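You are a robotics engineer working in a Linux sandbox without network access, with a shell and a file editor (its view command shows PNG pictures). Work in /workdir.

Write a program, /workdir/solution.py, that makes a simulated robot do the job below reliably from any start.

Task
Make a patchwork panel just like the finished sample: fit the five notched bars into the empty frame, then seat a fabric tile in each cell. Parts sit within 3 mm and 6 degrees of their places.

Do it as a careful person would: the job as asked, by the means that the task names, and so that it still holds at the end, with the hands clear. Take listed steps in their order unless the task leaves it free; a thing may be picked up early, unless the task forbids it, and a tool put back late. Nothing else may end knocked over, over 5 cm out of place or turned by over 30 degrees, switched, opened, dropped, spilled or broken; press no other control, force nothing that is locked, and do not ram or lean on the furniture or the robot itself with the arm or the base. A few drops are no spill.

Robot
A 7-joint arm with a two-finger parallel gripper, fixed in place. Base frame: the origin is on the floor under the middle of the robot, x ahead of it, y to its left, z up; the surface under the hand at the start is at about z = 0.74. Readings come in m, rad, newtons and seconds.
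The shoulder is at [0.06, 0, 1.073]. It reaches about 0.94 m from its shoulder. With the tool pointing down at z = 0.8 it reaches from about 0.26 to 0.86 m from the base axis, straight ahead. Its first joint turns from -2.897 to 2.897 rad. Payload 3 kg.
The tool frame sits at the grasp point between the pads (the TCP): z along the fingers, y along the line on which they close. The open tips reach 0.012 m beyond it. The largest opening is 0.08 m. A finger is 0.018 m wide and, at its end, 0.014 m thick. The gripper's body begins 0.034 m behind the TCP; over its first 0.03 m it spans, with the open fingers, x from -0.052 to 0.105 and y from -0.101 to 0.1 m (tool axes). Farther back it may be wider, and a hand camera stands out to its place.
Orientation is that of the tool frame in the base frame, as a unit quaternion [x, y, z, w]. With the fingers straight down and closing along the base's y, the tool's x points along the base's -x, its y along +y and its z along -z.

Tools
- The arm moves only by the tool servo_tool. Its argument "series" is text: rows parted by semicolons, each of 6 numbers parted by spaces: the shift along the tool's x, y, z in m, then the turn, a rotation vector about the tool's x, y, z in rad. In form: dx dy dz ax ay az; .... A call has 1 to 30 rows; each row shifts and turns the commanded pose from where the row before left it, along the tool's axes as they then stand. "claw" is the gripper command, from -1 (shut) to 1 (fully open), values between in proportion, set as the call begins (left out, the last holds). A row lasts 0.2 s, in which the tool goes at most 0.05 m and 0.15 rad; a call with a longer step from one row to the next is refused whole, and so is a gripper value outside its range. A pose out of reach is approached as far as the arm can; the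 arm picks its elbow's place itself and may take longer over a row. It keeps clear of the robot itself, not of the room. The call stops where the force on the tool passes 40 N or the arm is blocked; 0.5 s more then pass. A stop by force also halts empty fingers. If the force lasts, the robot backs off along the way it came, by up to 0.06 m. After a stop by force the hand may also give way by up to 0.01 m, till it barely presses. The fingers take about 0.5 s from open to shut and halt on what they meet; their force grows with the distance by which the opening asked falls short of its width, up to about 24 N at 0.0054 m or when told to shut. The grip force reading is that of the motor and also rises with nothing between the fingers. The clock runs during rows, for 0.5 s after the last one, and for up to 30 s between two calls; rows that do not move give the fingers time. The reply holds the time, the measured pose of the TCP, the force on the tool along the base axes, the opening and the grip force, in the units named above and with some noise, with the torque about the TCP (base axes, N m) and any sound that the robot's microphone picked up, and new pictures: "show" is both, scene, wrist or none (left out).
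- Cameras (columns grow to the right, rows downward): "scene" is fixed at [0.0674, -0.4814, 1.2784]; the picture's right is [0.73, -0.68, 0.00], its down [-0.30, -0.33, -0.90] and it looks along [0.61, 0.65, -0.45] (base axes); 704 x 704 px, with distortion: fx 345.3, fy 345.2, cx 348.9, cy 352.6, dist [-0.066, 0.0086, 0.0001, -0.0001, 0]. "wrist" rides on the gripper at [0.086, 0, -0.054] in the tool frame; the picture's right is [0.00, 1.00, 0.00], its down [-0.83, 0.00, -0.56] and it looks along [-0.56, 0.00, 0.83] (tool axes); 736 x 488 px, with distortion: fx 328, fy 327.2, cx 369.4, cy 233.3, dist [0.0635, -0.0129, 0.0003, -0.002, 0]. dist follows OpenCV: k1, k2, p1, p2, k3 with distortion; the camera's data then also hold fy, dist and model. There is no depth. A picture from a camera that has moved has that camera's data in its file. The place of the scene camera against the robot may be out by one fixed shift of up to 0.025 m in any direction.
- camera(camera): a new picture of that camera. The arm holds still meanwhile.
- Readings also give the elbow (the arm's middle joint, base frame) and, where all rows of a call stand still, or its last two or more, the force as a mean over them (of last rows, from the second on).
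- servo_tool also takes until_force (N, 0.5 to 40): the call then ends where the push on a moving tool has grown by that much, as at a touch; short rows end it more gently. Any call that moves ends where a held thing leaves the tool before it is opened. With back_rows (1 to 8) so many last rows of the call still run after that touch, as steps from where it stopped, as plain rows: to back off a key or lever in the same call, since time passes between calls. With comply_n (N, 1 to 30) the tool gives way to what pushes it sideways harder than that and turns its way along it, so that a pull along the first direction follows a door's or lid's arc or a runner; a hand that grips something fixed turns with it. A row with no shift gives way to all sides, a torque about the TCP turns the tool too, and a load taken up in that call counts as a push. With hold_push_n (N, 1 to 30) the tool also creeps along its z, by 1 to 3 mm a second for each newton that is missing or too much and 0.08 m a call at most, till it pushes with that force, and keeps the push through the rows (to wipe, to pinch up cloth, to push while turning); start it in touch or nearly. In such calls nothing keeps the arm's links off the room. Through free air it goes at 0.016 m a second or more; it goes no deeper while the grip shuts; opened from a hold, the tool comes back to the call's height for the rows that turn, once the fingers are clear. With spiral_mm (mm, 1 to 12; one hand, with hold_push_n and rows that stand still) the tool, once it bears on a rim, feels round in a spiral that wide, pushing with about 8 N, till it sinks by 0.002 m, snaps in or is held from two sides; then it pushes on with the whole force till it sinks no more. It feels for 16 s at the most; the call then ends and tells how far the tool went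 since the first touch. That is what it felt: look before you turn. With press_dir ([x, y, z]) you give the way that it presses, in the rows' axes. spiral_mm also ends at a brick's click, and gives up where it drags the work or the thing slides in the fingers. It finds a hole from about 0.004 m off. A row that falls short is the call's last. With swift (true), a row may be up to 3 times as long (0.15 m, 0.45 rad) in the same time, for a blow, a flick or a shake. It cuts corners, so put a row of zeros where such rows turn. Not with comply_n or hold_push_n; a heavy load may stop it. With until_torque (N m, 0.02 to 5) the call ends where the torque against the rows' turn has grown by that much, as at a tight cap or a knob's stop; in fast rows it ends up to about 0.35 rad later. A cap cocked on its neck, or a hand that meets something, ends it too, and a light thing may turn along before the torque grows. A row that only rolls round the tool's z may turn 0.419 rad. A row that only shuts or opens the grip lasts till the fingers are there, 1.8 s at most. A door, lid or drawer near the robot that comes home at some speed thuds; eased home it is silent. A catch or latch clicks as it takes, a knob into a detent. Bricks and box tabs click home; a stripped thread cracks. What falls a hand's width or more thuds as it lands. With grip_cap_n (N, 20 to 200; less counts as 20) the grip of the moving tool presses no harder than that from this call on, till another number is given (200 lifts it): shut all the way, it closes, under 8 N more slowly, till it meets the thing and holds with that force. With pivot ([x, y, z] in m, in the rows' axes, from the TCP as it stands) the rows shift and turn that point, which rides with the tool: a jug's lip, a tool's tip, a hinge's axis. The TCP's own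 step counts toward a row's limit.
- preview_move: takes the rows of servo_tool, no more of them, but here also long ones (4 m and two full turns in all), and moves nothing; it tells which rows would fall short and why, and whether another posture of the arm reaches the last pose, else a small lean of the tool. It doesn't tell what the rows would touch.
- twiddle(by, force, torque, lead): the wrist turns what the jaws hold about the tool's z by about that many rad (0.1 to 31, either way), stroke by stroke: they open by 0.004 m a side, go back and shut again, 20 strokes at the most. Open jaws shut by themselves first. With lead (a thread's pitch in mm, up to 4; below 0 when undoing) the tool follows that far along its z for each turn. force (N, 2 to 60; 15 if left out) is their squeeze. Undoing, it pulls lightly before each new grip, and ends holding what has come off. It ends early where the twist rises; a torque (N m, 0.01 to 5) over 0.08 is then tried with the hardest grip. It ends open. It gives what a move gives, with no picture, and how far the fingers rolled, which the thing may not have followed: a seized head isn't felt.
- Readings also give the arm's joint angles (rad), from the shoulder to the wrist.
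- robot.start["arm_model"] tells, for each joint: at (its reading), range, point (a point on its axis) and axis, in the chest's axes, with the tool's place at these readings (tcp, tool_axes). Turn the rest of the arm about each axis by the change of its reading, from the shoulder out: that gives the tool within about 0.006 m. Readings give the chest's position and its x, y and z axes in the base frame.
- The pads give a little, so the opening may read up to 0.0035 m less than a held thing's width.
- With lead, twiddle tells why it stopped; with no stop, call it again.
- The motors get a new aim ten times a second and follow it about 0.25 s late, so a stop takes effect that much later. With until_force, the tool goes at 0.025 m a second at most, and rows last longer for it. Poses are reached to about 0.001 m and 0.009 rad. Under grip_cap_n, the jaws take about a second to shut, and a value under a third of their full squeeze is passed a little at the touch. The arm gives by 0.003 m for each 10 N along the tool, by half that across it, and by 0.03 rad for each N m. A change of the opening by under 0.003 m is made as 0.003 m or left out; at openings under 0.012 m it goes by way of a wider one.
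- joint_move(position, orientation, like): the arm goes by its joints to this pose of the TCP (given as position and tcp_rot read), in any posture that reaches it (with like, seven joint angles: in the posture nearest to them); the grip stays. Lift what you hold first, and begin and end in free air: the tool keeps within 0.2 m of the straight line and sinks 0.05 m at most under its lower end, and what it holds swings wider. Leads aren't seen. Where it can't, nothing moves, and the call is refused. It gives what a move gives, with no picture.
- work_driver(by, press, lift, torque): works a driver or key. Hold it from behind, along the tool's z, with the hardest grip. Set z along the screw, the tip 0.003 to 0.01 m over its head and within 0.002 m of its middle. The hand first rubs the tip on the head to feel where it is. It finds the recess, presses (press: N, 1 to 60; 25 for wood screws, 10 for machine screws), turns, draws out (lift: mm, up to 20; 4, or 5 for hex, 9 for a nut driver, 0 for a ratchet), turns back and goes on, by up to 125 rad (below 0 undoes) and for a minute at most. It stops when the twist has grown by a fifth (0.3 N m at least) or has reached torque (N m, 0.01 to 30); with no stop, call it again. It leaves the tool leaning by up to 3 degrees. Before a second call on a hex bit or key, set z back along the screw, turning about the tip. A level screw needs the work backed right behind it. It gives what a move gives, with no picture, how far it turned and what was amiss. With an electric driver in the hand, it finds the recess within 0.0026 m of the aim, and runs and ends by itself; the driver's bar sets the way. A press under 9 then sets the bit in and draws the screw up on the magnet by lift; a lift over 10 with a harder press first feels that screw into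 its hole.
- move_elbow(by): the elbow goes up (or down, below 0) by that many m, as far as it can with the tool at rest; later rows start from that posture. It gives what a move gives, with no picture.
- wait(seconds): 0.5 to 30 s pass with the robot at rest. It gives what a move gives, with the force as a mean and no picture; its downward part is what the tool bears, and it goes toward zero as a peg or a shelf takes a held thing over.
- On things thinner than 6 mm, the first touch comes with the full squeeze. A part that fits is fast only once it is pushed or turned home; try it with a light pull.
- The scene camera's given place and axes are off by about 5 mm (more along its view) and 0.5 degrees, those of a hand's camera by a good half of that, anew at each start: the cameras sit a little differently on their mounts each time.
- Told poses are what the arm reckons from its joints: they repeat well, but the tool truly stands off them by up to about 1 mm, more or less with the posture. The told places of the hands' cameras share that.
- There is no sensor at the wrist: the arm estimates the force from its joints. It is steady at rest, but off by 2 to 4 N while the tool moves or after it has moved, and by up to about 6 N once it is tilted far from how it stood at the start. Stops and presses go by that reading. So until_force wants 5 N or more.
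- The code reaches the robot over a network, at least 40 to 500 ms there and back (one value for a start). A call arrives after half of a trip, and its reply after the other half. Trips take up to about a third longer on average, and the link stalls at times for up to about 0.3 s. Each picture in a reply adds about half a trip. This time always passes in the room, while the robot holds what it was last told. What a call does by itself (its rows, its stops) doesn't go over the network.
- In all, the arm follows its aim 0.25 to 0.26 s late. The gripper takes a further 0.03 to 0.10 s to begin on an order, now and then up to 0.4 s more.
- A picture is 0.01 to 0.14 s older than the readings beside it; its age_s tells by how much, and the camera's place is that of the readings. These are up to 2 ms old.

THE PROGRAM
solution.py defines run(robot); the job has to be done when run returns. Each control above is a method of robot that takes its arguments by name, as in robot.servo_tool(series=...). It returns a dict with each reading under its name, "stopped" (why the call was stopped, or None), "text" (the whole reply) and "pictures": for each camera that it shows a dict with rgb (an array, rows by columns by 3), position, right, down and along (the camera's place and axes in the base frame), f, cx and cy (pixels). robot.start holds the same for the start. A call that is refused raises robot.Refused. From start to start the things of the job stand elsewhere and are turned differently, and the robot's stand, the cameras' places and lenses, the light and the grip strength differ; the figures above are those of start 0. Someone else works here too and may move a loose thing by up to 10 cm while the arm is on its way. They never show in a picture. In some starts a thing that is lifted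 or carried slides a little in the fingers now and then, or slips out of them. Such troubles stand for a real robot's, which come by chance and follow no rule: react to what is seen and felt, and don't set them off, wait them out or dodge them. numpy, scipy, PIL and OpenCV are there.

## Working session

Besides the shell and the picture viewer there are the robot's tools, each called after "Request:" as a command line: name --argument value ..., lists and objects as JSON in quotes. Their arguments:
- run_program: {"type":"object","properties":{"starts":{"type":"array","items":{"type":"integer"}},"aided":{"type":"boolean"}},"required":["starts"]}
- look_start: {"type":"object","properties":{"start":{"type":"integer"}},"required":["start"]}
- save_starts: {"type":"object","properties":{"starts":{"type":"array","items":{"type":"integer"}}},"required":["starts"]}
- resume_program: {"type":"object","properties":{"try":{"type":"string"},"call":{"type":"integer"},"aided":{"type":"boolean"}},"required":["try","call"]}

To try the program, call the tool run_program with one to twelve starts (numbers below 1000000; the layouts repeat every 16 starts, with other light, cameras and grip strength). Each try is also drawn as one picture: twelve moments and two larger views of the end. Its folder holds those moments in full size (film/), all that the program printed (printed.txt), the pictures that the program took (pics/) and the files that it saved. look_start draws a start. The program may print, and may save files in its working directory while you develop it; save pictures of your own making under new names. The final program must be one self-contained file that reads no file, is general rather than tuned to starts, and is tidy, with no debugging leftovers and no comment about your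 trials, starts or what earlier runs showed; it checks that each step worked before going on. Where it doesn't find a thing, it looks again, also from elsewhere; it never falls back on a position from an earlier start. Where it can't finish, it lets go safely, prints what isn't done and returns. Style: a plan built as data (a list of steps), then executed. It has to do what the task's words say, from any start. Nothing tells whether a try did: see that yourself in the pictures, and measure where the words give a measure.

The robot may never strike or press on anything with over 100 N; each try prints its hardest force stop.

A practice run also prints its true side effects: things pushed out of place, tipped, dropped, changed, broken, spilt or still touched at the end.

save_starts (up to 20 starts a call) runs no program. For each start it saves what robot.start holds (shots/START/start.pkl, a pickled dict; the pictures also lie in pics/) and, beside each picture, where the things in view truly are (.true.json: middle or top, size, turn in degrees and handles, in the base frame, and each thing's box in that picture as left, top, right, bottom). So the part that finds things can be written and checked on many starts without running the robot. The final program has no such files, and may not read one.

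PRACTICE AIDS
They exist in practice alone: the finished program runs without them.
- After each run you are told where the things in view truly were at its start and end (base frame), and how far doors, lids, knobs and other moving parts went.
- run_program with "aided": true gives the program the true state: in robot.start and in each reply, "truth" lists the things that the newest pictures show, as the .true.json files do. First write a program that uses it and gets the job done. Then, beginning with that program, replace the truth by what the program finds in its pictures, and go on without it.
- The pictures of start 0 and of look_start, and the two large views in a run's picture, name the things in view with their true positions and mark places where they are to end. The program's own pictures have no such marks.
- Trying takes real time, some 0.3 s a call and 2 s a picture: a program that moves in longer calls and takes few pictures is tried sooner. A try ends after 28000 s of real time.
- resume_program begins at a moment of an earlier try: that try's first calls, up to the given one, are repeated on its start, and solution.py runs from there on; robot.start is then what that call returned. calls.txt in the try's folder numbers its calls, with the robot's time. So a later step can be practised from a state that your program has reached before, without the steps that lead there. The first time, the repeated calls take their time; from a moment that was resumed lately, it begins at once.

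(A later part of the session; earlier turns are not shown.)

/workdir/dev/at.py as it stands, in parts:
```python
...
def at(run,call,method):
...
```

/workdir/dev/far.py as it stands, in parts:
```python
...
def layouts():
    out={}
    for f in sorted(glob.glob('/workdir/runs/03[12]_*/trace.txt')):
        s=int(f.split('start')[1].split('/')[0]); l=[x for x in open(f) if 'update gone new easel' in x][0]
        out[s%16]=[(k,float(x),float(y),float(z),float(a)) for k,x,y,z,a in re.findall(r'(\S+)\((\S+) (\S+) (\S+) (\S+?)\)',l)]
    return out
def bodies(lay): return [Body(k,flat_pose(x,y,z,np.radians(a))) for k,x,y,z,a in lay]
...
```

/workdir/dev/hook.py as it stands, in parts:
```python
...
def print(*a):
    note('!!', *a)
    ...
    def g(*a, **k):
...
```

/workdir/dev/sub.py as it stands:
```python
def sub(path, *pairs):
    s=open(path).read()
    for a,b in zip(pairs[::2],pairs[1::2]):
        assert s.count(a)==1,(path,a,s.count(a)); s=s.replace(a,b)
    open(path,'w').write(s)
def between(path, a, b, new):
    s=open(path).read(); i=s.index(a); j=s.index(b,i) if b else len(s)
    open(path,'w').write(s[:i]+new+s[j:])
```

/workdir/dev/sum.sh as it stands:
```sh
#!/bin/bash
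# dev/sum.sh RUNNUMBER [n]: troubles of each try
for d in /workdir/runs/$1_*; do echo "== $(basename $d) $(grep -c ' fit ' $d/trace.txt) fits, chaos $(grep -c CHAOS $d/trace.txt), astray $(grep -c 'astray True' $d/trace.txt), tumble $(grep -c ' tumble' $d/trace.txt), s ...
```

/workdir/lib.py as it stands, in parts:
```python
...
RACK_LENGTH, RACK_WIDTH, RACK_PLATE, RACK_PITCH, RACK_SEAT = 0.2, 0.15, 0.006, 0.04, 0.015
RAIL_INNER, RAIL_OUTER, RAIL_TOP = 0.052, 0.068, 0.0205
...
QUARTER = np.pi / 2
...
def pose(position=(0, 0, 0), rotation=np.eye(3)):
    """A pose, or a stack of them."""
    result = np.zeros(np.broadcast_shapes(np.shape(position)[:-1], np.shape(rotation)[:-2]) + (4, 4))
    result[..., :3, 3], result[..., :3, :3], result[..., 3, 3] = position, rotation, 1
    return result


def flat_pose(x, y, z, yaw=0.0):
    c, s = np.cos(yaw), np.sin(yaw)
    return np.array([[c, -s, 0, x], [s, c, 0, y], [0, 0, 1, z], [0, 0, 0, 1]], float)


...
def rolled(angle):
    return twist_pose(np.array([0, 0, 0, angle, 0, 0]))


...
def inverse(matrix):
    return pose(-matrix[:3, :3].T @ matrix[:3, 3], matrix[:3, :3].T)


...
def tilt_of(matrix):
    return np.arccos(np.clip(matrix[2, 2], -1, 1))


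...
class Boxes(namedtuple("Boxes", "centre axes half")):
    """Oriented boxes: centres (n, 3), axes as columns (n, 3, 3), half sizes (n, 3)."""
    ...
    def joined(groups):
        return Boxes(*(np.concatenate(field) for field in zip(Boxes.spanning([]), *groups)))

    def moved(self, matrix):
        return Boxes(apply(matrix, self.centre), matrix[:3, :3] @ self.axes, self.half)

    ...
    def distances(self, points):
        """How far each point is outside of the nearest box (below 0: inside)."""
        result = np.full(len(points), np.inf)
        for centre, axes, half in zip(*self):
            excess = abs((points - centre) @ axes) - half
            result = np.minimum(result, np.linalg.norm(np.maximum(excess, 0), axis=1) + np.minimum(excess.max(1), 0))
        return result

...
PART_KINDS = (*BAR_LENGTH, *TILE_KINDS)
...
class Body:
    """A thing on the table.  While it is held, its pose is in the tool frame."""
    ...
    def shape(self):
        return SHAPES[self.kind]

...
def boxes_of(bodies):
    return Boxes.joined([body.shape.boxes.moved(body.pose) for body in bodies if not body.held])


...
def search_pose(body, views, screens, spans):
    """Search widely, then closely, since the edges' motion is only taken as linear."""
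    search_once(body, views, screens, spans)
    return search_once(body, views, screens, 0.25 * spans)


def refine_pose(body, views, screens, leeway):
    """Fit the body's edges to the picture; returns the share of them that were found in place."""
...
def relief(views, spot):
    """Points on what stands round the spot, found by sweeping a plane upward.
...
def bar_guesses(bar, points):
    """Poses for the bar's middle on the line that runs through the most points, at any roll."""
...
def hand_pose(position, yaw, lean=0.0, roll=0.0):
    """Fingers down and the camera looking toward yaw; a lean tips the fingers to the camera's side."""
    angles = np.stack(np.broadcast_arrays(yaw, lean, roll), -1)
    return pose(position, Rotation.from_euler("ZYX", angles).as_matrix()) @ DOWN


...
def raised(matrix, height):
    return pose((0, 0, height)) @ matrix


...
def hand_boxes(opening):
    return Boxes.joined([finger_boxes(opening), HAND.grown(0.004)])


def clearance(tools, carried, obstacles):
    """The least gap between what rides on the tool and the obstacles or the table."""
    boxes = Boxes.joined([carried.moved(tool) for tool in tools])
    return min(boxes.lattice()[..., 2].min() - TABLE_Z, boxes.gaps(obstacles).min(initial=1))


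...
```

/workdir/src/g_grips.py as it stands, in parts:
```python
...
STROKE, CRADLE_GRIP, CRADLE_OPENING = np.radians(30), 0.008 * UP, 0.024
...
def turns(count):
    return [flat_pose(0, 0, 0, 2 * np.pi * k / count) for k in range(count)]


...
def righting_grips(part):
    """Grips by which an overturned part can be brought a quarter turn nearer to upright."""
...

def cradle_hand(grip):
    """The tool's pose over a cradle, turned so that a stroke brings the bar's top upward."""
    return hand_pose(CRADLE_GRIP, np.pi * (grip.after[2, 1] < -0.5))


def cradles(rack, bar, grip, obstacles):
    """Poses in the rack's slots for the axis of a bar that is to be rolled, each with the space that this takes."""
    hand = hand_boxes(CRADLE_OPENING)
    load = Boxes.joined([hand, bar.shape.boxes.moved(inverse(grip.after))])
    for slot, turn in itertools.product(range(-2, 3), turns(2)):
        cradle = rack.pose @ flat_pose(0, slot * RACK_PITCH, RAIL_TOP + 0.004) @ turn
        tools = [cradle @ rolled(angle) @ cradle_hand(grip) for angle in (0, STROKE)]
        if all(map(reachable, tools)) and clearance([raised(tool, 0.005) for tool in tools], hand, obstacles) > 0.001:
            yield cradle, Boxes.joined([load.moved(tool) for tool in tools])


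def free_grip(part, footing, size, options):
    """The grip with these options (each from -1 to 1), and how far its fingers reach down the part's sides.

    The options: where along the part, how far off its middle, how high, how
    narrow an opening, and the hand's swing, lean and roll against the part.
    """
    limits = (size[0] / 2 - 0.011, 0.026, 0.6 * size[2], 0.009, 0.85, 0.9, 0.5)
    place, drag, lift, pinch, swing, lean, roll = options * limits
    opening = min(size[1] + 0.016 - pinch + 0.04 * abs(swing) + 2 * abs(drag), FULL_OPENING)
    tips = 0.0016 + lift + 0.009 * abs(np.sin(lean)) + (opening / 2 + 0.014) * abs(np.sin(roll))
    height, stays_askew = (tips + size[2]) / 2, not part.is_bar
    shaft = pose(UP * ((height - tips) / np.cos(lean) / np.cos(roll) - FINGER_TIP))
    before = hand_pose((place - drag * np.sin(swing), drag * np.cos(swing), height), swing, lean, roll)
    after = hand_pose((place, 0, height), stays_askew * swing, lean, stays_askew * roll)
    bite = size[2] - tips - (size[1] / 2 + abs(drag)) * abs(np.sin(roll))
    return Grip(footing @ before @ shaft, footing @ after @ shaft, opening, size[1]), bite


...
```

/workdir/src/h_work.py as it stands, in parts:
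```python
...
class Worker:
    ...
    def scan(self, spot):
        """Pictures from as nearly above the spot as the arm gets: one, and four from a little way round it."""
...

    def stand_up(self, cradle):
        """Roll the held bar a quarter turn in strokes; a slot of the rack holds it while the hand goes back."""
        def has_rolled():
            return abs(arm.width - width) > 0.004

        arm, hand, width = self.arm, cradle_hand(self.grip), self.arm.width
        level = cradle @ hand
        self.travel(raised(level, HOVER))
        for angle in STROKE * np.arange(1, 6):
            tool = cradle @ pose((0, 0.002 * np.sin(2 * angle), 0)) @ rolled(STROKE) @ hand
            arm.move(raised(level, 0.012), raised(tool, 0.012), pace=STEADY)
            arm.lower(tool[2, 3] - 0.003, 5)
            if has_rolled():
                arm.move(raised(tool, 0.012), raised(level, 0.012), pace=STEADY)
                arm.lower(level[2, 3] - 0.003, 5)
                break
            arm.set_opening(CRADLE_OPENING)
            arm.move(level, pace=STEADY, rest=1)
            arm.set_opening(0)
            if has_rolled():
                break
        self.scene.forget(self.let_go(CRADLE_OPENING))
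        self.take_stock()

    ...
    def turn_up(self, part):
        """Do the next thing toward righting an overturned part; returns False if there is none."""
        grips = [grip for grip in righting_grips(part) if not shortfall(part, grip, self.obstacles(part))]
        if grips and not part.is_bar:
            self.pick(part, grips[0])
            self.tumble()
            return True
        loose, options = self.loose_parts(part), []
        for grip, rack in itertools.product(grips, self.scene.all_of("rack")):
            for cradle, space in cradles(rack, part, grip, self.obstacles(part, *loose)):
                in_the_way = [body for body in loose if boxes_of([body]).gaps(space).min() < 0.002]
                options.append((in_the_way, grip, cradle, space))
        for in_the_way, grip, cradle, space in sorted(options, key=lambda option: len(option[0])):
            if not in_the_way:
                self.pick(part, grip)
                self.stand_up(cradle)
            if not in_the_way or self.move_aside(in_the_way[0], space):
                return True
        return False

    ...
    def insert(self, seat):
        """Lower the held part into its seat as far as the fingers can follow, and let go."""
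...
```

```bash
cd /workdir; dev/sum.sh 044 3; for s in 106 111; do echo == $s; grep -E "CHAOS|!!|stand_up| pick |add_any_part -> .*True|fit " runs/044_start$s/trace.txt | sed 's/; the commanded.*//; s/grip(.*//' | cut -c1-110 | awk '{k=$0; sub(/^ *[0-9]+ +/,"",k); if (seen[k]++<2) print}' | head -62; done
```

```text
== 044_start104 19 fits, chaos 5, astray 12, tumble 6, stand 4, survey 1, 1048 END clock 2030.3 cpu 318
1048 !! The panel is finished.
== 044_start106 17 fits, chaos 5, astray 28, tumble 0, stand 1, survey 1, 1726 END clock 3175.3 cpu 808
 572 !! long bar 2: the part cannot be brought to its seat
 757 !! short bar 1: the part is not seated: it is 6 mm off in height
 847 !! short bar 1: the part is not seated: it is 6 mm off in height
== 044_start111 18 fits, chaos 5, astray 100, tumble 0, stand 2, survey 1, 3056 END clock 6095.3 cpu 1503
 662 !! short bar 2: the part cannot be brought to its seat
 891 !! short bar 2: the part cannot be brought to its seat
1119 !! short bar 2: the part cannot be brought to its seat
== 044_start113 21 fits, chaos 5, astray 5, tumble 0, stand 4, survey 1,  863 END clock 1569.7 cpu 232
 863 !! The panel is finished.
== 106
  29   pick long(0.828 0.314 0.755 80) 
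  49   pick two-colour(0.873 -0.250 0.740 151) 
  61    CHAOS two-colour 5 8
  67 !! gather: the arm was stopped: chaos
  77    add_any_part -> two-colour(0.778 -0.273 0.752 161 tilt32) astray True
  77   pick long(0.867 0.307 0.755 80) 
  87    CHAOS long 5 10
  93 !! gather: the arm was stopped: chaos
 103    add_any_part -> long(0.722 0.322 0.773 74 tilt178) astray True
 103   pick short(0.789 0.321 0.755 80) 
 113    CHAOS short 8 8
 129    add_any_part -> short(0.610 0.329 0.744 79 tilt90) astray True
 129 fit long
 129   pick long(0.722 0.322 0.773 74 tilt178) 
 157      add_any_part -> long(0.759 0.155 0.754 14 tilt180) astray True
 157   pick two-colour(0.778 -0.273 0.752 161 tilt32) 
 188  pick long(0.661 0.380 0.740 80) 
 199   CHAOS long 2 15
 205 !! long bar 1: the arm was stopped: chaos
 215    add_any_part -> long(0.672 0.345 0.744 75 tilt90) astray True
 215 fit long
 215   pick long(0.672 0.345 0.744 75 tilt90) 
 244      add_any_part -> long(0.443 0.402 0.744 46 tilt90) astray True
 244   pick short(0.749 0.328 0.755 80) 
 264   pick short(0.710 0.336 0.755 79) 
 273    CHAOS short 3 12
 279 !! long bar 1: the arm was stopped: chaos
 289    add_any_part -> short(0.642 0.310 0.744 79 tilt90) astray True
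 289  pick long(0.443 0.402 0.744 46 tilt90) 
 300  stand_up
 322  pick long(0.789 0.321 0.755 80) 
 346   pick long(0.759 0.155 0.754 14 tilt180) 
 373      add_any_part -> long(0.760 0.157 0.754 14 tilt180) astray True
 373   pick long(0.760 0.157 0.754 14 tilt180) 
 400      add_any_part -> long(0.760 0.157 0.754 14 tilt180) astray True
 400   pick long(0.760 0.157 0.754 14 tilt180) 
 428      add_any_part -> long(0.761 0.154 0.753 14 tilt168) astray True
 428   pick long(0.761 0.154 0.753 14 tilt168) 
 457      add_any_part -> long(0.760 0.156 0.754 14 tilt180) astray True
 457   pick long(0.760 0.156 0.754 14 tilt180) 
 486      add_any_part -> long(0.761 0.157 0.754 15 tilt180) astray True
 486   pick long(0.761 0.157 0.754 15 tilt180) 
 516      add_any_part -> long(0.762 0.155 0.754 15 tilt180) astray True
 516   pick long(0.762 0.155 0.754 15 tilt180) 
 544      add_any_part -> long(0.761 0.155 0.754 15 tilt180) astray True
 544   pick long(0.761 0.155 0.754 15 tilt180) 
 572      add_any_part -> long(0.760 0.156 0.754 15 tilt180) astray True
 572 !! long bar 2: the part cannot be brought to its seat
 572   pick long(0.760 0.156 0.754 15 tilt180) 
 601      add_any_part -> long(0.761 0.155 0.754 15 tilt180) astray True
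 601   pick long(0.761 0.155 0.754 15 tilt180) 
 631      add_any_part -> long(0.760 0.156 0.754 15 tilt180) astray True
 631   pick long(0.760 0.156 0.754 15 tilt180) 
 660  pick long(0.762 0.155 0.740 15) 
 708 fit short
 708  pick short(0.510 0.105 0.740 80) 
 757 !! short bar 1: the part is not seated: it is 6 mm off in height
 767    add_any_part -> short(0.617 -0.020 0.755 -85 tilt4) astray True
 767 fit short
 767   pick short(0.617 -0.020 0.755 -85 tilt4) 
 805  pick short(0.435 -0.146 0.740 -85) 
 847 !! short bar 1: the part is not seated: it is 6 mm off in height
== 111
  31   pick short(0.770 0.362 0.755 62) 
  41    CHAOS short 4 6
  47 !! gather: the arm was stopped: chaos
  57    add_any_part -> short(0.692 0.352 0.744 62 tilt90) astray True
  57   pick short(0.806 0.344 0.755 62) 
  67    CHAOS short 1 7
  73 !! gather: the arm was stopped: chaos
  83    add_any_part -> short(0.788 0.354 0.773 58 tilt178) astray True
  83   pick short(0.788 0.354 0.773 58 tilt178) 
 113      add_any_part -> short(0.512 0.379 0.754 58 tilt180) astray True
 113   pick short(0.841 0.325 0.755 62) 
 131 fit long
 131  pick long(0.577 0.135 0.740 -84) 
 141   CHAOS long 7 8
 147 !! long bar 1: the arm was stopped: chaos
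 157    add_any_part -> long(0.715 0.038 0.763 -74 tilt61) astray True
 157 fit long
 157   pick long(0.715 0.038 0.763 -74 tilt61) 
 187      add_any_part -> long(0.491 -0.243 0.744 -75 tilt90) astray True
 187  pick long(0.596 0.435 0.740 76) 
 197   CHAOS long 5 14
 203 !! long bar 1: the arm was stopped: chaos
 213    add_any_part -> long(0.656 0.329 0.751 85 tilt8) astray True
 213   pick long(0.656 0.329 0.751 85 tilt8) 
 244  pick long(0.560 0.280 0.740 85) 
 266   pick short(0.661 0.379 0.740 62) 
 278    CHAOS short 6 7
 284 !! long bar 2: the arm was stopped: chaos
 294    add_any_part -> short(0.505 0.347 0.744 62 tilt90) astray True
 294  pick long(0.491 -0.243 0.744 -75 tilt90) 
 304  stand_up
 326  pick long(0.770 0.361 0.755 62) 
 350 fit short
 350   pick short(0.505 0.347 0.744 62 tilt90) 
 379      add_any_part -> short(0.453 0.407 0.744 62 tilt90) astray True
 379  pick short(0.453 0.407 0.744 62 tilt90) 
 390  stand_up
 410  pick short(0.769 0.361 0.755 63) 
 432 fit short
 432   pick short(0.512 0.379 0.754 58 tilt180) 
 459      add_any_part -> short(0.510 0.380 0.754 58 tilt180) astray True
 459   pick short(0.510 0.380 0.754 58 tilt180) 
 487      add_any_part -> short(0.510 0.380 0.754 58 tilt180) astray True
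 487   pick short(0.510 0.380 0.754 58 tilt180) 
 515      add_any_part -> short(0.510 0.379 0.754 58 tilt180) astray True
 515   pick short(0.510 0.379 0.754 58 tilt180) 
 544      add_any_part -> short(0.512 0.378 0.754 58 tilt180) astray True
 544   pick short(0.512 0.378 0.754 58 tilt180) 
 575      add_any_part -> short(0.509 0.378 0.754 57 tilt180) astray True
 575   pick short(0.509 0.378 0.754 57 tilt180) 
 634      add_any_part -> short(0.509 0.379 0.754 58 tilt180) astray True
 634   pick short(0.509 0.379 0.754 58 tilt180) 
 662      add_any_part -> short(0.509 0.380 0.754 58 tilt180) astray True
 662 !! short bar 2: the part cannot be brought to its seat
 662   pick short(0.509 0.380 0.754 58 tilt180) 
 691      add_any_part -> short(0.511 0.379 0.754 57 tilt180) astray True
 691   pick short(0.511 0.379 0.754 57 tilt180) 
 719      add_any_part -> short(0.510 0.378 0.754 57 tilt180) astray True
 719   pick short(0.510 0.378 0.754 57 tilt180) 
 747      add_any_part -> short(0.511 0.378 0.754 58 tilt180) astray True
 747   pick short(0.511 0.378 0.754 58 tilt180) 
 776      add_any_part -> short(0.510 0.379 0.754 57 tilt180) astray True
```

```bash
cd /workdir && for s in 106 111; do grep -n "rack" runs/044_start$s/trace.txt | cut -c1-140 | head -8; done; awk '$1>=432 && $1<=460' runs/044_start111/trace.txt | cut -c1-150;  awk '$1>=631 && $1<=770' runs/044_start106/trace.txt | grep -v "sight\|STOP" | cut -c1-150; cat dev/at.py
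```

```text
3:  27  update gone new easel(0.860 0.013 0.740 -2) frame(0.674 -0.016 0.740 5) rack(0.788 0.321 0.740 80) long(0.867 0.307 0.755 80) long(0
3:  29  update gone new easel(0.905 0.012 0.740 -4) frame(0.739 0.044 0.740 -74) rack(0.841 0.325 0.740 62) short(0.841 0.325 0.755 62) shor
 432 fit short
 432  move_aside short(0.512 0.379 0.754 58 tilt180)
 432   pick short(0.512 0.379 0.754 58 tilt180) grip([ 0. -0. -2.] o24 ypr[ -0.   0. 180.])
 441    measure_held -> 0.95 w7.4 [0.6 -0.6 0.2 | -0 7 2]
 441   park
 445    lower -> 1.5
 445    let_go 0.02
 449    forget short(0.510 0.380 0.754 58 tilt180)
 449    take_stock
 449     search
 459      add_any_part short
 459      add_any_part -> short(0.510 0.380 0.754 58 tilt180) astray True
 459  move_aside short(0.510 0.380 0.754 58 tilt180)
 459   pick short(0.510 0.380 0.754 58 tilt180) grip([ 0. -0. -2.] o24 ypr[ -0.   0. 180.])
 631      add_any_part long
 631      add_any_part -> long(0.760 0.156 0.754 15 tilt180) astray True
 631  move_aside long(0.760 0.156 0.754 15 tilt180)
 631   pick long(0.760 0.156 0.754 15 tilt180) grip([-0.  0. -2.] o24 ypr[180.   0. 180.])
 642    measure_held -> 1.00 w7.4 [0.0 0.2 0.3 | -0 1 -1]
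 642   park
 646    lower -> 0.7
 646    let_go 0.02
 650    forget long(0.760 0.155 0.754 16 tilt180)
 650    take_stock
 650     search
 660      add_any_part long
 660      add_any_part -> long(0.762 0.155 0.740 15) astray False
 660  pick long(0.762 0.155 0.740 15) grip([ 0.  0. 15.] o24 ypr[180.   0.   0.])
 671   measure_held -> 0.39 w7.4 [-0.9 -0.2 0.1 | 0 18 1]
 671  insert
 683   lower -> 7.2
 693   lower -> 7.3
 700   lower -> 2.3
 700   let_go 0.02
 704  press long(0.672 0.013 0.750 5)
 708 fit short
 708  pick short(0.510 0.105 0.740 80) grip([-5.  0. 15.] o24 ypr[0. 0. 0.])
 720   measure_held -> 1.00 w7.2 [-0.1 0.3 -0.1 | -0 3 1]
 720  insert
 730   lower -> 5.7
 738   lower -> 5.6
 748   lower -> 5.2
 748   let_go 0.02
 751  press short(0.617 -0.021 0.750 95)
 755   lower -> 11.0
 757   forget short(0.617 -0.021 0.750 95)
 757 !! short bar 1: the part is not seated: it is 6 mm off in height
 757 recover
 757  take_stock
 757   search
 767    add_any_part short
 767    add_any_part -> short(0.617 -0.020 0.755 -85 tilt4) astray True
 767 fit short
 767  move_aside short(0.617 -0.020 0.755 -85 tilt4)
 767   pick short(0.617 -0.020 0.755 -85 tilt4) grip([-0.  0. 16.] o24 ypr[-0. -0. -0.])
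# at(RUN, call, method): replay the run's own solution.py until the first use of Worker.method at or after that call
import sys; sys.path.insert(0,'/workdir/dev')
from replay import *
import pickle
def at(run,call,method):
    m=load(f'/workdir/runs/{run}/solution.py'); r=Replay(run); m.LOG=r
    f=getattr(m.Worker,method)
    class Got(BaseException): pass
    def g(w,*a,**k):
        if r.i>=call: raise Got(w,a)
        return f(w,*a,**k)
    setattr(m.Worker,method,g)
    try: m._run(r)
    except Got as e:
        setattr(m.Worker,method,f); return m,e.args[0],e.args[1]
```

```bash
cd /workdir && awk '$1>=671 && $1<=700' runs/044_start106/trace.txt | grep sight | cut -c1-32 | tr '\n' ';'; echo; python3 - <<'E'
import glob,re,numpy as np
S={}
for f in glob.glob('runs/03[2-69]_*/trace.txt')+glob.glob('runs/04[23]_*/trace.txt'):
    for l in open(f):
        w=l.split()
        if len(w)<2: continue
        if w[1]=='pick': kind=w[2].split('(')[0]; kind=kind if kind in('long','short') else 'tile'
        if w[1]=='sight': S.setdefault(kind,[]).append(float(w[3]))
        if w[1]=='measure_held': S.setdefault(kind+' first',[]).append(float(w[3]))
for k,v in S.items(): print(k,len(v),np.percentile(v,[0,1,5,50]))
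E
cat src/d_fit.py | sed -n 75,147p
```

```text
 673   sight -> 0.17 1.00 [0.8 -; 675   sight -> 0.16 1.00 [1.1 -; 677   sight -> 0.19 1.00 [1.6 0; 679   sight -> 0.15 0.98 [0.2 -; 681   sight -> 0.29 0.98 [0.2 -; 685   sight -> 0.82 0.97 [-0.3 ; 687   sight -> 0.81 1.00 [0.3 0; 689   sight -> 0.25 1.00 [0.4 0; 691   sight -> 0.22 1.00 [0.3 0; 695   sight -> 0.83 1.00 [-2.8 ; 697   sight -> 0.32 1.00 [0.1 0; 699   sight -> 0.35 1.00 [0.4 0;
long first 131 [0.    0.    0.655 0.93 ]
long 413 [0.81 0.88 0.92 0.97]
short first 140 [0.     0.2256 0.81   0.9   ]
short 535 [0.82 0.86 0.93 0.99]
tile first 570 [0.19   0.4238 0.86   0.95  ]
tile 1831 [0.5  0.82 0.86 0.94]
    some = slice(None, None, 1 + len(trace.weight) // 300)
    jacobian = trace.jacobian[some] / PROFILE_STEP
    evidence = (trace.contrast / (trace.contrast + 0.12) - 0.17)[some] * trace.weight[some, None]
    twists, rows, middle = np.zeros((1, 6)), np.arange(len(jacobian)), len(trace.offsets) // 2
    while True:
        cut = abs(jacobian).max(0) * spans > 1
        spans = np.where(cut, spans / 3, 0)
        twists = (twists[:, None] + 2 * spans * grid(*((0, -1, 1) if axis else [0] for axis in cut))).reshape(-1, 6)
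        radii, bound = np.int32(abs(jacobian) @ spans), evidence.copy()
        for radius in np.unique(radii):
            bound[radii == radius] = cv2.dilate(evidence[radii == radius], np.ones((1, 2 * radius + 1), np.uint8))
        votes = bound[rows, np.clip(np.rint(twists @ jacobian.T).astype(int) + middle, 0, 2 * middle)].sum(1)
        twists = twists[np.argsort(-votes, kind="stable")[:200]]
        if not cut.any():
            body.pose = body.pose @ twist_pose(twists[0])
            return votes.max() * some.step


def search_pose(body, views, screens, spans):
    """Search widely, then closely, since the edges' motion is only taken as linear."""
    search_once(body, views, screens, spans)
    return search_once(body, views, screens, 0.25 * spans)


def refine_pose(body, views, screens, leeway):
    """Fit the body's edges to the picture; returns the share of them that were found in place."""
    start = body.pose
    for pixels in (4, 3, 2, 2):
        trace = Trace(body, views, screens, lambda _: pixels)
        offsets, found = trace.nearest_edges()
        if found.sum() < 12:
            body.pose = start
            return 0.0
        jacobian, offsets = trace.jacobian[found], offsets[found]
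        drift, twist, stiffness = pose_twist(inverse(start) @ body.pose), np.zeros(6), np.diag(4 / leeway ** 2)
        for scale in np.geomspace(pixels / 2, pixels / 5, 6):
            weighted = jacobian.T / (1 + ((offsets - jacobian @ twist) / scale) ** 2)
            twist = np.linalg.solve(weighted @ jacobian + stiffness, weighted @ offsets - stiffness @ drift)
        body.pose = body.pose @ twist_pose(twist)
    return np.sum(abs(offsets - jacobian @ twist) < 1) / len(found)


def fit_pose(body, view, screens, leeway=ON_TABLE, shift=0.006, turn=0.05):
    """Search over the table's plane, then refine; returns the share of edges found in place."""
    search_pose(body, [view], screens, np.array([shift, shift, 0, 0, 0, turn]))
    return refine_pose(body, [view], screens, leeway)


def calibrate_mount(eye, frame, views, screens):
    """Find the camera's mount and the frame's pose on which views from several sides agree."""
    def unpack(x):
        return eye.told_mount @ twist_pose(x[:6]), flat_pose(x[6], x[7], TABLE_Z, x[8])

    def errors(x):
        mount, place = unpack(x)
        misfits = [pose_twist(inverse(place) @ tool @ mount @ seen) / np.repeat([0.0004, 0.002], 3)
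                   for tool, seen in sightings]
        return np.concatenate([*misfits, x[:6] / np.repeat([0.004, 0.006], 3)])

    for shift, turn in ((0.02, 0.04), (0.01, 0.03), (0.003, 0.01)):
        sightings = []
        for view in views:
            seen = Body(frame.kind, frame.pose)
            search_pose(seen, [view], screens, np.array([shift, shift, 0.7 * shift, 0, 0, turn]))
            if refine_pose(seen, [view], screens, ANYWHERE) > 0.75:
                sightings.append((view.tool, inverse(view.camera) @ seen.pose))
        if sightings:
            guess = np.r_[np.zeros(6), frame.xy, yaw_of(frame.pose)]
            eye.mount, frame.pose = unpack(least_squares(errors, guess, x_scale=0.001, loss="soft_l1").x)
    if len(sightings) < max(4, 0.7 * len(views)):
        raise Trouble("the views of the frame do not agree")
```

```bash
cd /workdir && cat > /tmp/e.py <<'E'
import sys; sys.path.insert(0,'/workdir/dev')
from sub import *
between('src/g_grips.py','def cradle_hand(grip):','def free_grip','''def cradles(rack, bar, grip, obstacles):
    """Ways to roll the bar's top upward in a slot of the rack: the bar's axis, the tool over it, the space taken."""
    boxes = hand_boxes(CRADLE_OPENING)
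    load = Boxes.joined([boxes, bar.shape.boxes.moved(inverse(grip.after))])
    hands = [hand_pose(CRADLE_GRIP, yaw) for yaw in (0, np.pi) if np.cos(yaw) * grip.after[2, 1] > -0.5]
    for slot, turn, hand in itertools.product(range(-2, 3), turns(2), hands):
        cradle = rack.pose @ flat_pose(0, slot * RACK_PITCH, RAIL_TOP + 0.004) @ turn
        tools = [cradle @ rolled(angle) @ hand for angle in (0, STROKE)]
        if all(map(reachable, tools)) and clearance([raised(tool, 0.005) for tool in tools], boxes, obstacles) > 0.001:
            yield cradle, hand, Boxes.joined([load.moved(tool) for tool in tools])


''')
sub('src/h_work.py','def stand_up(self, cradle):','def stand_up(self, cradle, hand):',
'''        arm, hand, width = self.arm, cradle_hand(self.grip), self.arm.width
        level = cradle @ hand
''','''        arm, width, level = self.arm, self.arm.width, cradle @ hand
''','for cradle, space in cradles(','for cradle, hand, space in cradles(','options.append((in_the_way, grip, cradle, space))','options.append((in_the_way, grip, cradle, hand, space))',
'for in_the_way, grip, cradle, space in sorted','for in_the_way, grip, cradle, hand, space in sorted','self.stand_up(cradle)','self.stand_up(cradle, hand)')
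E
python3 /tmp/e.py; dev/build.sh dev/hook.py; cat > /tmp/cr.py <<'E'
import sys; sys.path.insert(0,'/workdir/dev')
from far import *
for s,l in sorted(layouts().items()):
    B=[b for b in bodies(l) if b.kind not in PART_KINDS]; rack=[b for b in B if b.kind=='rack'][0]; out=[]
    for k in ('long','short'):
      for roll in (QUARTER,np.pi):
        p=Body(k,flat_pose(.5,0,.75,1.5)@rolled(roll))
        out.append([len(list(cradles(rack,p,g,boxes_of(B)))) for g in righting_grips(p)])
    print(s,out[:2],end='; ')
E
python3 /tmp/cr.py; cat > /tmp/fl.py <<'E'
import sys; sys.path.insert(0,'/workdir/dev')
from at import *
import numpy as np
m,w,a=at('044_start106',650,'search')
views=w.scan(a[0]); pts=m.relief(views,a[0]); scr=m.boxes_of(w.scene.bodies)
pts=pts[(scr.distances(pts)>.005)&(pts[:,2]>m.TABLE_Z+.004)]
part=m.Body('long',np.eye(4)); spans=np.array([0.015, 0.004, 0.004, 0.25, 0.03, 0.03])
def rate(g):
    part.pose=g@m.inverse(part.middle); e=m.search_pose(part,views,scr,spans); s=m.refine_pose(part,views,scr,spans); x=np.sum(m.boxes_of([part]).distances(pts)<.004)
    print(round(e,1),round(s,2),x,round(x*s**3*max(e,0)**.6),(part.pose@part.middle)[:3,3].round(4),round(np.degrees(m.tilt_of(part.pose)))); return x*s**3*max(e,0)**.6,part.pose@part.middle
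b=max((rate(g) for g in m.bar_guesses(part,pts)),key=lambda r:r[0]); print(); rate(b[1]@m.rolled(np.pi))
E
timeout 560 python3 /tmp/fl.py
```

```text
0 [[4, 2], [6, 6]]; 1 [[5, 4], [9, 9]]; 2 [[2, 0], [2, 2]]; 3 [[5, 3], [8, 8]]; 4 [[4, 2], [6, 6]]; 5 [[5, 3], [8, 8]]; 6 [[4, 1], [5, 5]]; 7 [[5, 2], [7, 7]]; 8 [[5, 4], [9, 9]]; 9 [[4, 1], [5, 5]]; 10 [[3, 0], [3, 3]]; 11 [[4, 2], [6, 6]]; 12 [[5, 2], [7, 7]]; 13 [[5, 3], [8, 8]]; 14 [[5, 4], [9, 9]]; 15 [[0, 0], [0, 0]]; 105.8 0.73 1690 10678 [0.7844 0.1609 0.7453] 4
126.6 0.73 1693 11832 [0.7839 0.1607 0.7452] 4
65.5 0.38 1681 1175 [0.7859 0.1647 0.7492] 101
50.2 0.37 1730 915 [0.7779 0.1624 0.7502] 98
26.5 0.37 1706 631 [0.7831 0.1642 0.7519] 118
72.3 0.53 1113 2146 [0.7738 0.1608 0.7455] 146
76.6 0.75 1652 9572 [0.7919 0.1628 0.7455] 178
72.2 0.56 1699 3994 [0.7755 0.1548 0.7521] 142
52.5 0.59 1729 3775 [0.7783 0.1555 0.753 ] 142
46.9 0.57 1733 3274 [0.7649 0.1516 0.7514] 89
54.1 0.55 1732 3239 [0.7809 0.1561 0.7505] 90
136.0 0.57 1687 5993 [0.7798 0.1577 0.7451] 12
124.5 0.77 1719 13930 [0.7618 0.1546 0.7456] 4
127.0 0.75 1717 13074 [0.7613 0.1545 0.7454] 4
63.1 0.63 1722 5218 [0.7639 0.1567 0.7467] 16
61.2 0.38 1734 1109 [0.7607 0.1575 0.7494] 96
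43.9 0.38 1731 921 [0.7602 0.1579 0.7517] 118
77.2 0.42 1725 1757 [0.7541 0.1549 0.7559] 152
89.5 0.8 1742 13398 [0.7617 0.1544 0.7456] 178
75.0 0.55 1683 3772 [0.752  0.1483 0.7514] 142
64.5 0.6 1734 4535 [0.7618 0.1508 0.7543] 142
53.2 0.55 1732 3145 [0.7631 0.1511 0.7503] 91
45.0 0.55 1735 2823 [0.7612 0.1508 0.749 ] 91
134.4 0.56 1680 5656 [0.7579 0.1516 0.7443] 13

103.1 0.8 1742 14653 [0.7617 0.1544 0.7456] 178
```

```bash
cd /workdir && sed -n 1,74p src/d_fit.py; grep -n -A22 "^def looks_right" src/e_find.py; cat dev/replay.py
```

```text
# ------------------------------------------------------------ fitting shapes

# How far a pose may be off: shifts along, then turns about the body's x, y, z.
ON_TABLE = np.array([0.01, 0.01, 1e-5, 1e-5, 1e-5, 0.2])
NEAR_TABLE = np.array([0.01, 0.01, 0.001, 0.004, 0.004, 0.2])
ANYWHERE = np.array([0.01, 0.01, 0.005, 0.03, 0.03, 0.2])
PROFILE_STEP = 0.5


def visible_edges(body, view, screens):
    """The body's edge samples that show in the view: their weights, pixels and
    directions there, and how far they move across these as the body moves."""
    shape, matrix = body.shape, body.pose_in(view)
    ray = unit(apply(inverse(matrix), view.camera[:3, 3]) - shape.point)
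    first, second = (ray * shape.first).sum(1), (ray * shape.second).sum(1)
    outline = (first > 0) != (second > 0)
    crease = (np.minimum(first, second) > 0.2) & (not shape.outline_only)
    middle, grazing = unit(shape.first + shape.second), unit(np.cross(shape.tangent, ray))
    grazing *= np.sign((grazing * middle).sum(1))[:, None]
    local = shape.point + shape.rounding * (np.where(outline[:, None], grazing, middle) - shape.first - shape.second)
    blocks = Boxes.joined([screens.grown(-0.0004), shape.boxes.moved(matrix).grown(-0.0004 - shape.rounding / 2)])
    used = (outline | crease) & (abs((ray * shape.tangent).sum(1)) < 0.96)
    front, back = np.where(first[:, None] > 0, (shape.first, shape.second), (shape.second, shape.first))
    on_face = shape.point + 0.0015 * unit(front * (front * back).sum(1, keepdims=True) - back)
    for points in (local, on_face):
        used[used] = view.shows(apply(matrix, points[used]), blocks)
    local = local[used]
    pixels = view.project(apply(matrix, local))
    slopes = np.stack([view.project(apply(matrix, local + 1e-5 * axis)) - pixels for axis in np.eye(3)], 2) / 1e-5
    along = unit(np.einsum("nij,nj->ni", slopes, shape.tangent[used]))
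    shift = np.einsum("ni,nij->nj", along[:, ::-1] * (-1, 1), slopes)
    return shape.weight[used], pixels, along, np.c_[shift, np.cross(local, shift)]


def contrast_across(view, pixels, along, offsets):
    if not len(pixels):
        return np.zeros((0, len(offsets)))
    line = pixels[:, None] + offsets[:, None] * along[:, None, ::-1] * (-1, 1)
    profile = sum(cv2.remap(view.image, np.float32(line + side * along[:, None]), None, cv2.INTER_LINEAR,
                            borderMode=cv2.BORDER_REPLICATE) for side in (-1.5, 0, 1.5)) / 3
    brightness = np.linalg.norm(profile.mean(1), axis=1)[:, None] + 40
    return np.linalg.norm(np.gradient(profile, PROFILE_STEP, axis=1), axis=2) / brightness


class Trace:
    """A body's edges in some views, with the contrast found across each of them."""

    def __init__(self, body, views, screens, reach):
        weights, pixels, along, jacobians = zip(*(visible_edges(body, view, screens) for view in views))
        self.weight, self.jacobian = np.concatenate(weights), np.concatenate(jacobians)
        count = int(np.ceil(reach(self.jacobian) / PROFILE_STEP)) + 2
        self.offsets = PROFILE_STEP * np.arange(-count, count + 1)
        self.contrast = np.concatenate([contrast_across(*edges, self.offsets) for edges in zip(views, pixels, along)])

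    def nearest_edges(self):
        """For each sample: the offset of the likeliest edge in pixels, and whether there is one."""
        before, here, after = self.contrast[:, :-2], self.contrast[:, 1:-1], self.contrast[:, 2:]
        offsets = self.offsets[1:-1]
        score = np.where((here > before) & (here >= after), here, 0) * np.exp(-(offsets / offsets[-1]) ** 2)
        rows, best = np.arange(len(score)), score.argmax(1)
        a, b, c = before[rows, best], here[rows, best], after[rows, best]
        found = (score[rows, best] > 0) & (b > 0.018)
        return offsets[best] + PROFILE_STEP * np.where(found, (a - c) / np.minimum(a - 2 * b + c, -1e-9) / 2, 0), found


def search_once(body, views, screens, spans):
    """Move the body to the pose within the spans (a twist) whose edges meet the most contrast.

    The range is cut in three along each axis, again and again, keeping the
    pieces that could still hold the best pose.  Returns the evidence for it.
    """
    trace = Trace(body, views, screens, lambda jacobian: min(80, np.max(abs(jacobian) @ spans, initial=1)))
    if len(trace.weight) < 12:
        return 0.0
117:def looks_right(body, view, screens):
118-    """Edges alone do not tell one tile from another, nor a bar from one that lies a notch farther on."""
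119-    if body.kind in TILE_KINDS:
120-        kind, matrix = read_tile(body.pose, [view])
121-        return kind == body.kind and np.allclose(matrix, body.pose)
122-    if not body.is_bar:
123-        return True
124-    along = np.arange(-0.16, 0.16, 0.001)
125-    lines = apply(body.pose, grid((-0.016, 0, 0.016), along, [0.7 * BAR_HEIGHT])[:, [1, 0, 2]])
126-    left, middle, right = view.sample(view.materials(screens), lines).reshape(3, -1)
127-    beyond, strip = abs(along) - body.size[0] / 2, (middle == WOOD) & (left == TABLE) & (right == TABLE)
128-    return np.sum(middle[beyond < -0.002] == TABLE) < 6 and np.sum(strip[abs(beyond - 0.025) < 0.01]) < 12
129-
130-
131-def bounds_of(bodies):
132-    """Few boxes that cover the bodies, to screen them off in a picture."""
133-    groups = []
134-    for body in bodies:
135-        boxes = body.shape.boxes
136-        if body.kind != "easel":
137-            corners = boxes.lattice().reshape(-1, 3)
138-            boxes = Boxes.spanning(np.c_[corners.min(0), corners.max(0)])
139-        groups.append(boxes.moved(body.pose).grown(0.002))
# python3 dev/replay.py RUNFOLDER [debug]: feeds the logged replies to solution.py; stops where the calls differ
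import sys,pickle,importlib.util,numpy as np
import cv2
def loadlog(run):
    L=pickle.load(open(f'/workdir/runs/{run}/log.pkl','rb'))
    for n,k,r in L:
        for p in r.get('pictures',{}).values():
            if isinstance(p['rgb'],bytes): p['rgb']=cv2.imdecode(np.frombuffer(p['rgb'],'u1'),1)
    return L
class Diverged(BaseException): pass
class Replay:
    class Refused(Exception): pass
    def __init__(s,run,strict=True): s.log=loadlog(run); s.start=s.log[0][2]; s.i=0; s.strict=strict
    def __getattr__(s,name):
        def call(**k):
            s.i+=1
            if s.i>=len(s.log): raise Diverged('end of log')
            n,kk,r=s.log[s.i]
            if n!=name or (s.strict and set(k)!=set(kk)): raise Diverged(f'call {s.i}: {name} {list(k)} vs {n} {list(kk)}')
            if 'refused' in r: raise s.Refused(r['refused'])
            return r
        return call
def load(path='/workdir/solution.py'):
    sp=importlib.util.spec_from_file_location('sol',path); m=importlib.util.module_from_spec(sp); sp.loader.exec_module(m); return m
if __name__=='__main__':
    m=load(); m.ECHO=True; r=Replay(sys.argv[1]); m.LOG=r
    try: getattr(m,'_run',m.run)(r)
    except Diverged as e: print('DIVERGED',e)
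```

```bash
cd /workdir && ls && wc -l src/*.py && cat dev/build.sh && ls runs 2>/dev/null | tail -5; ls -d */ 
```

```text
bak
crop.py
dev
lib.py
pics
runs
shots
solution.py
src
start0
summ.py
  168 src/a_core.py
  210 src/b_shapes.py
   99 src/c_view.py
  147 src/d_fit.py
  142 src/e_find.py
   87 src/e_stray.py
  155 src/e_table.py
  180 src/f_arm.py
  161 src/g_grips.py
  514 src/h_work.py
   59 src/i_plan.py
 1922 total
#!/bin/bash
# builds solution.py from src; "dev" appends the logging hooks; an extra file may follow
cd /workdir
cat src/*.py > lib.py
cp lib.py solution.py
for f in "$@"; do cat $f >> solution.py; done
python3 -c "import ast;ast.parse(open('solution.py').read())"
043_start114
044_start104
044_start106
044_start111
044_start113
bak/
dev/
pics/
runs/
shots/
src/
start0/
```

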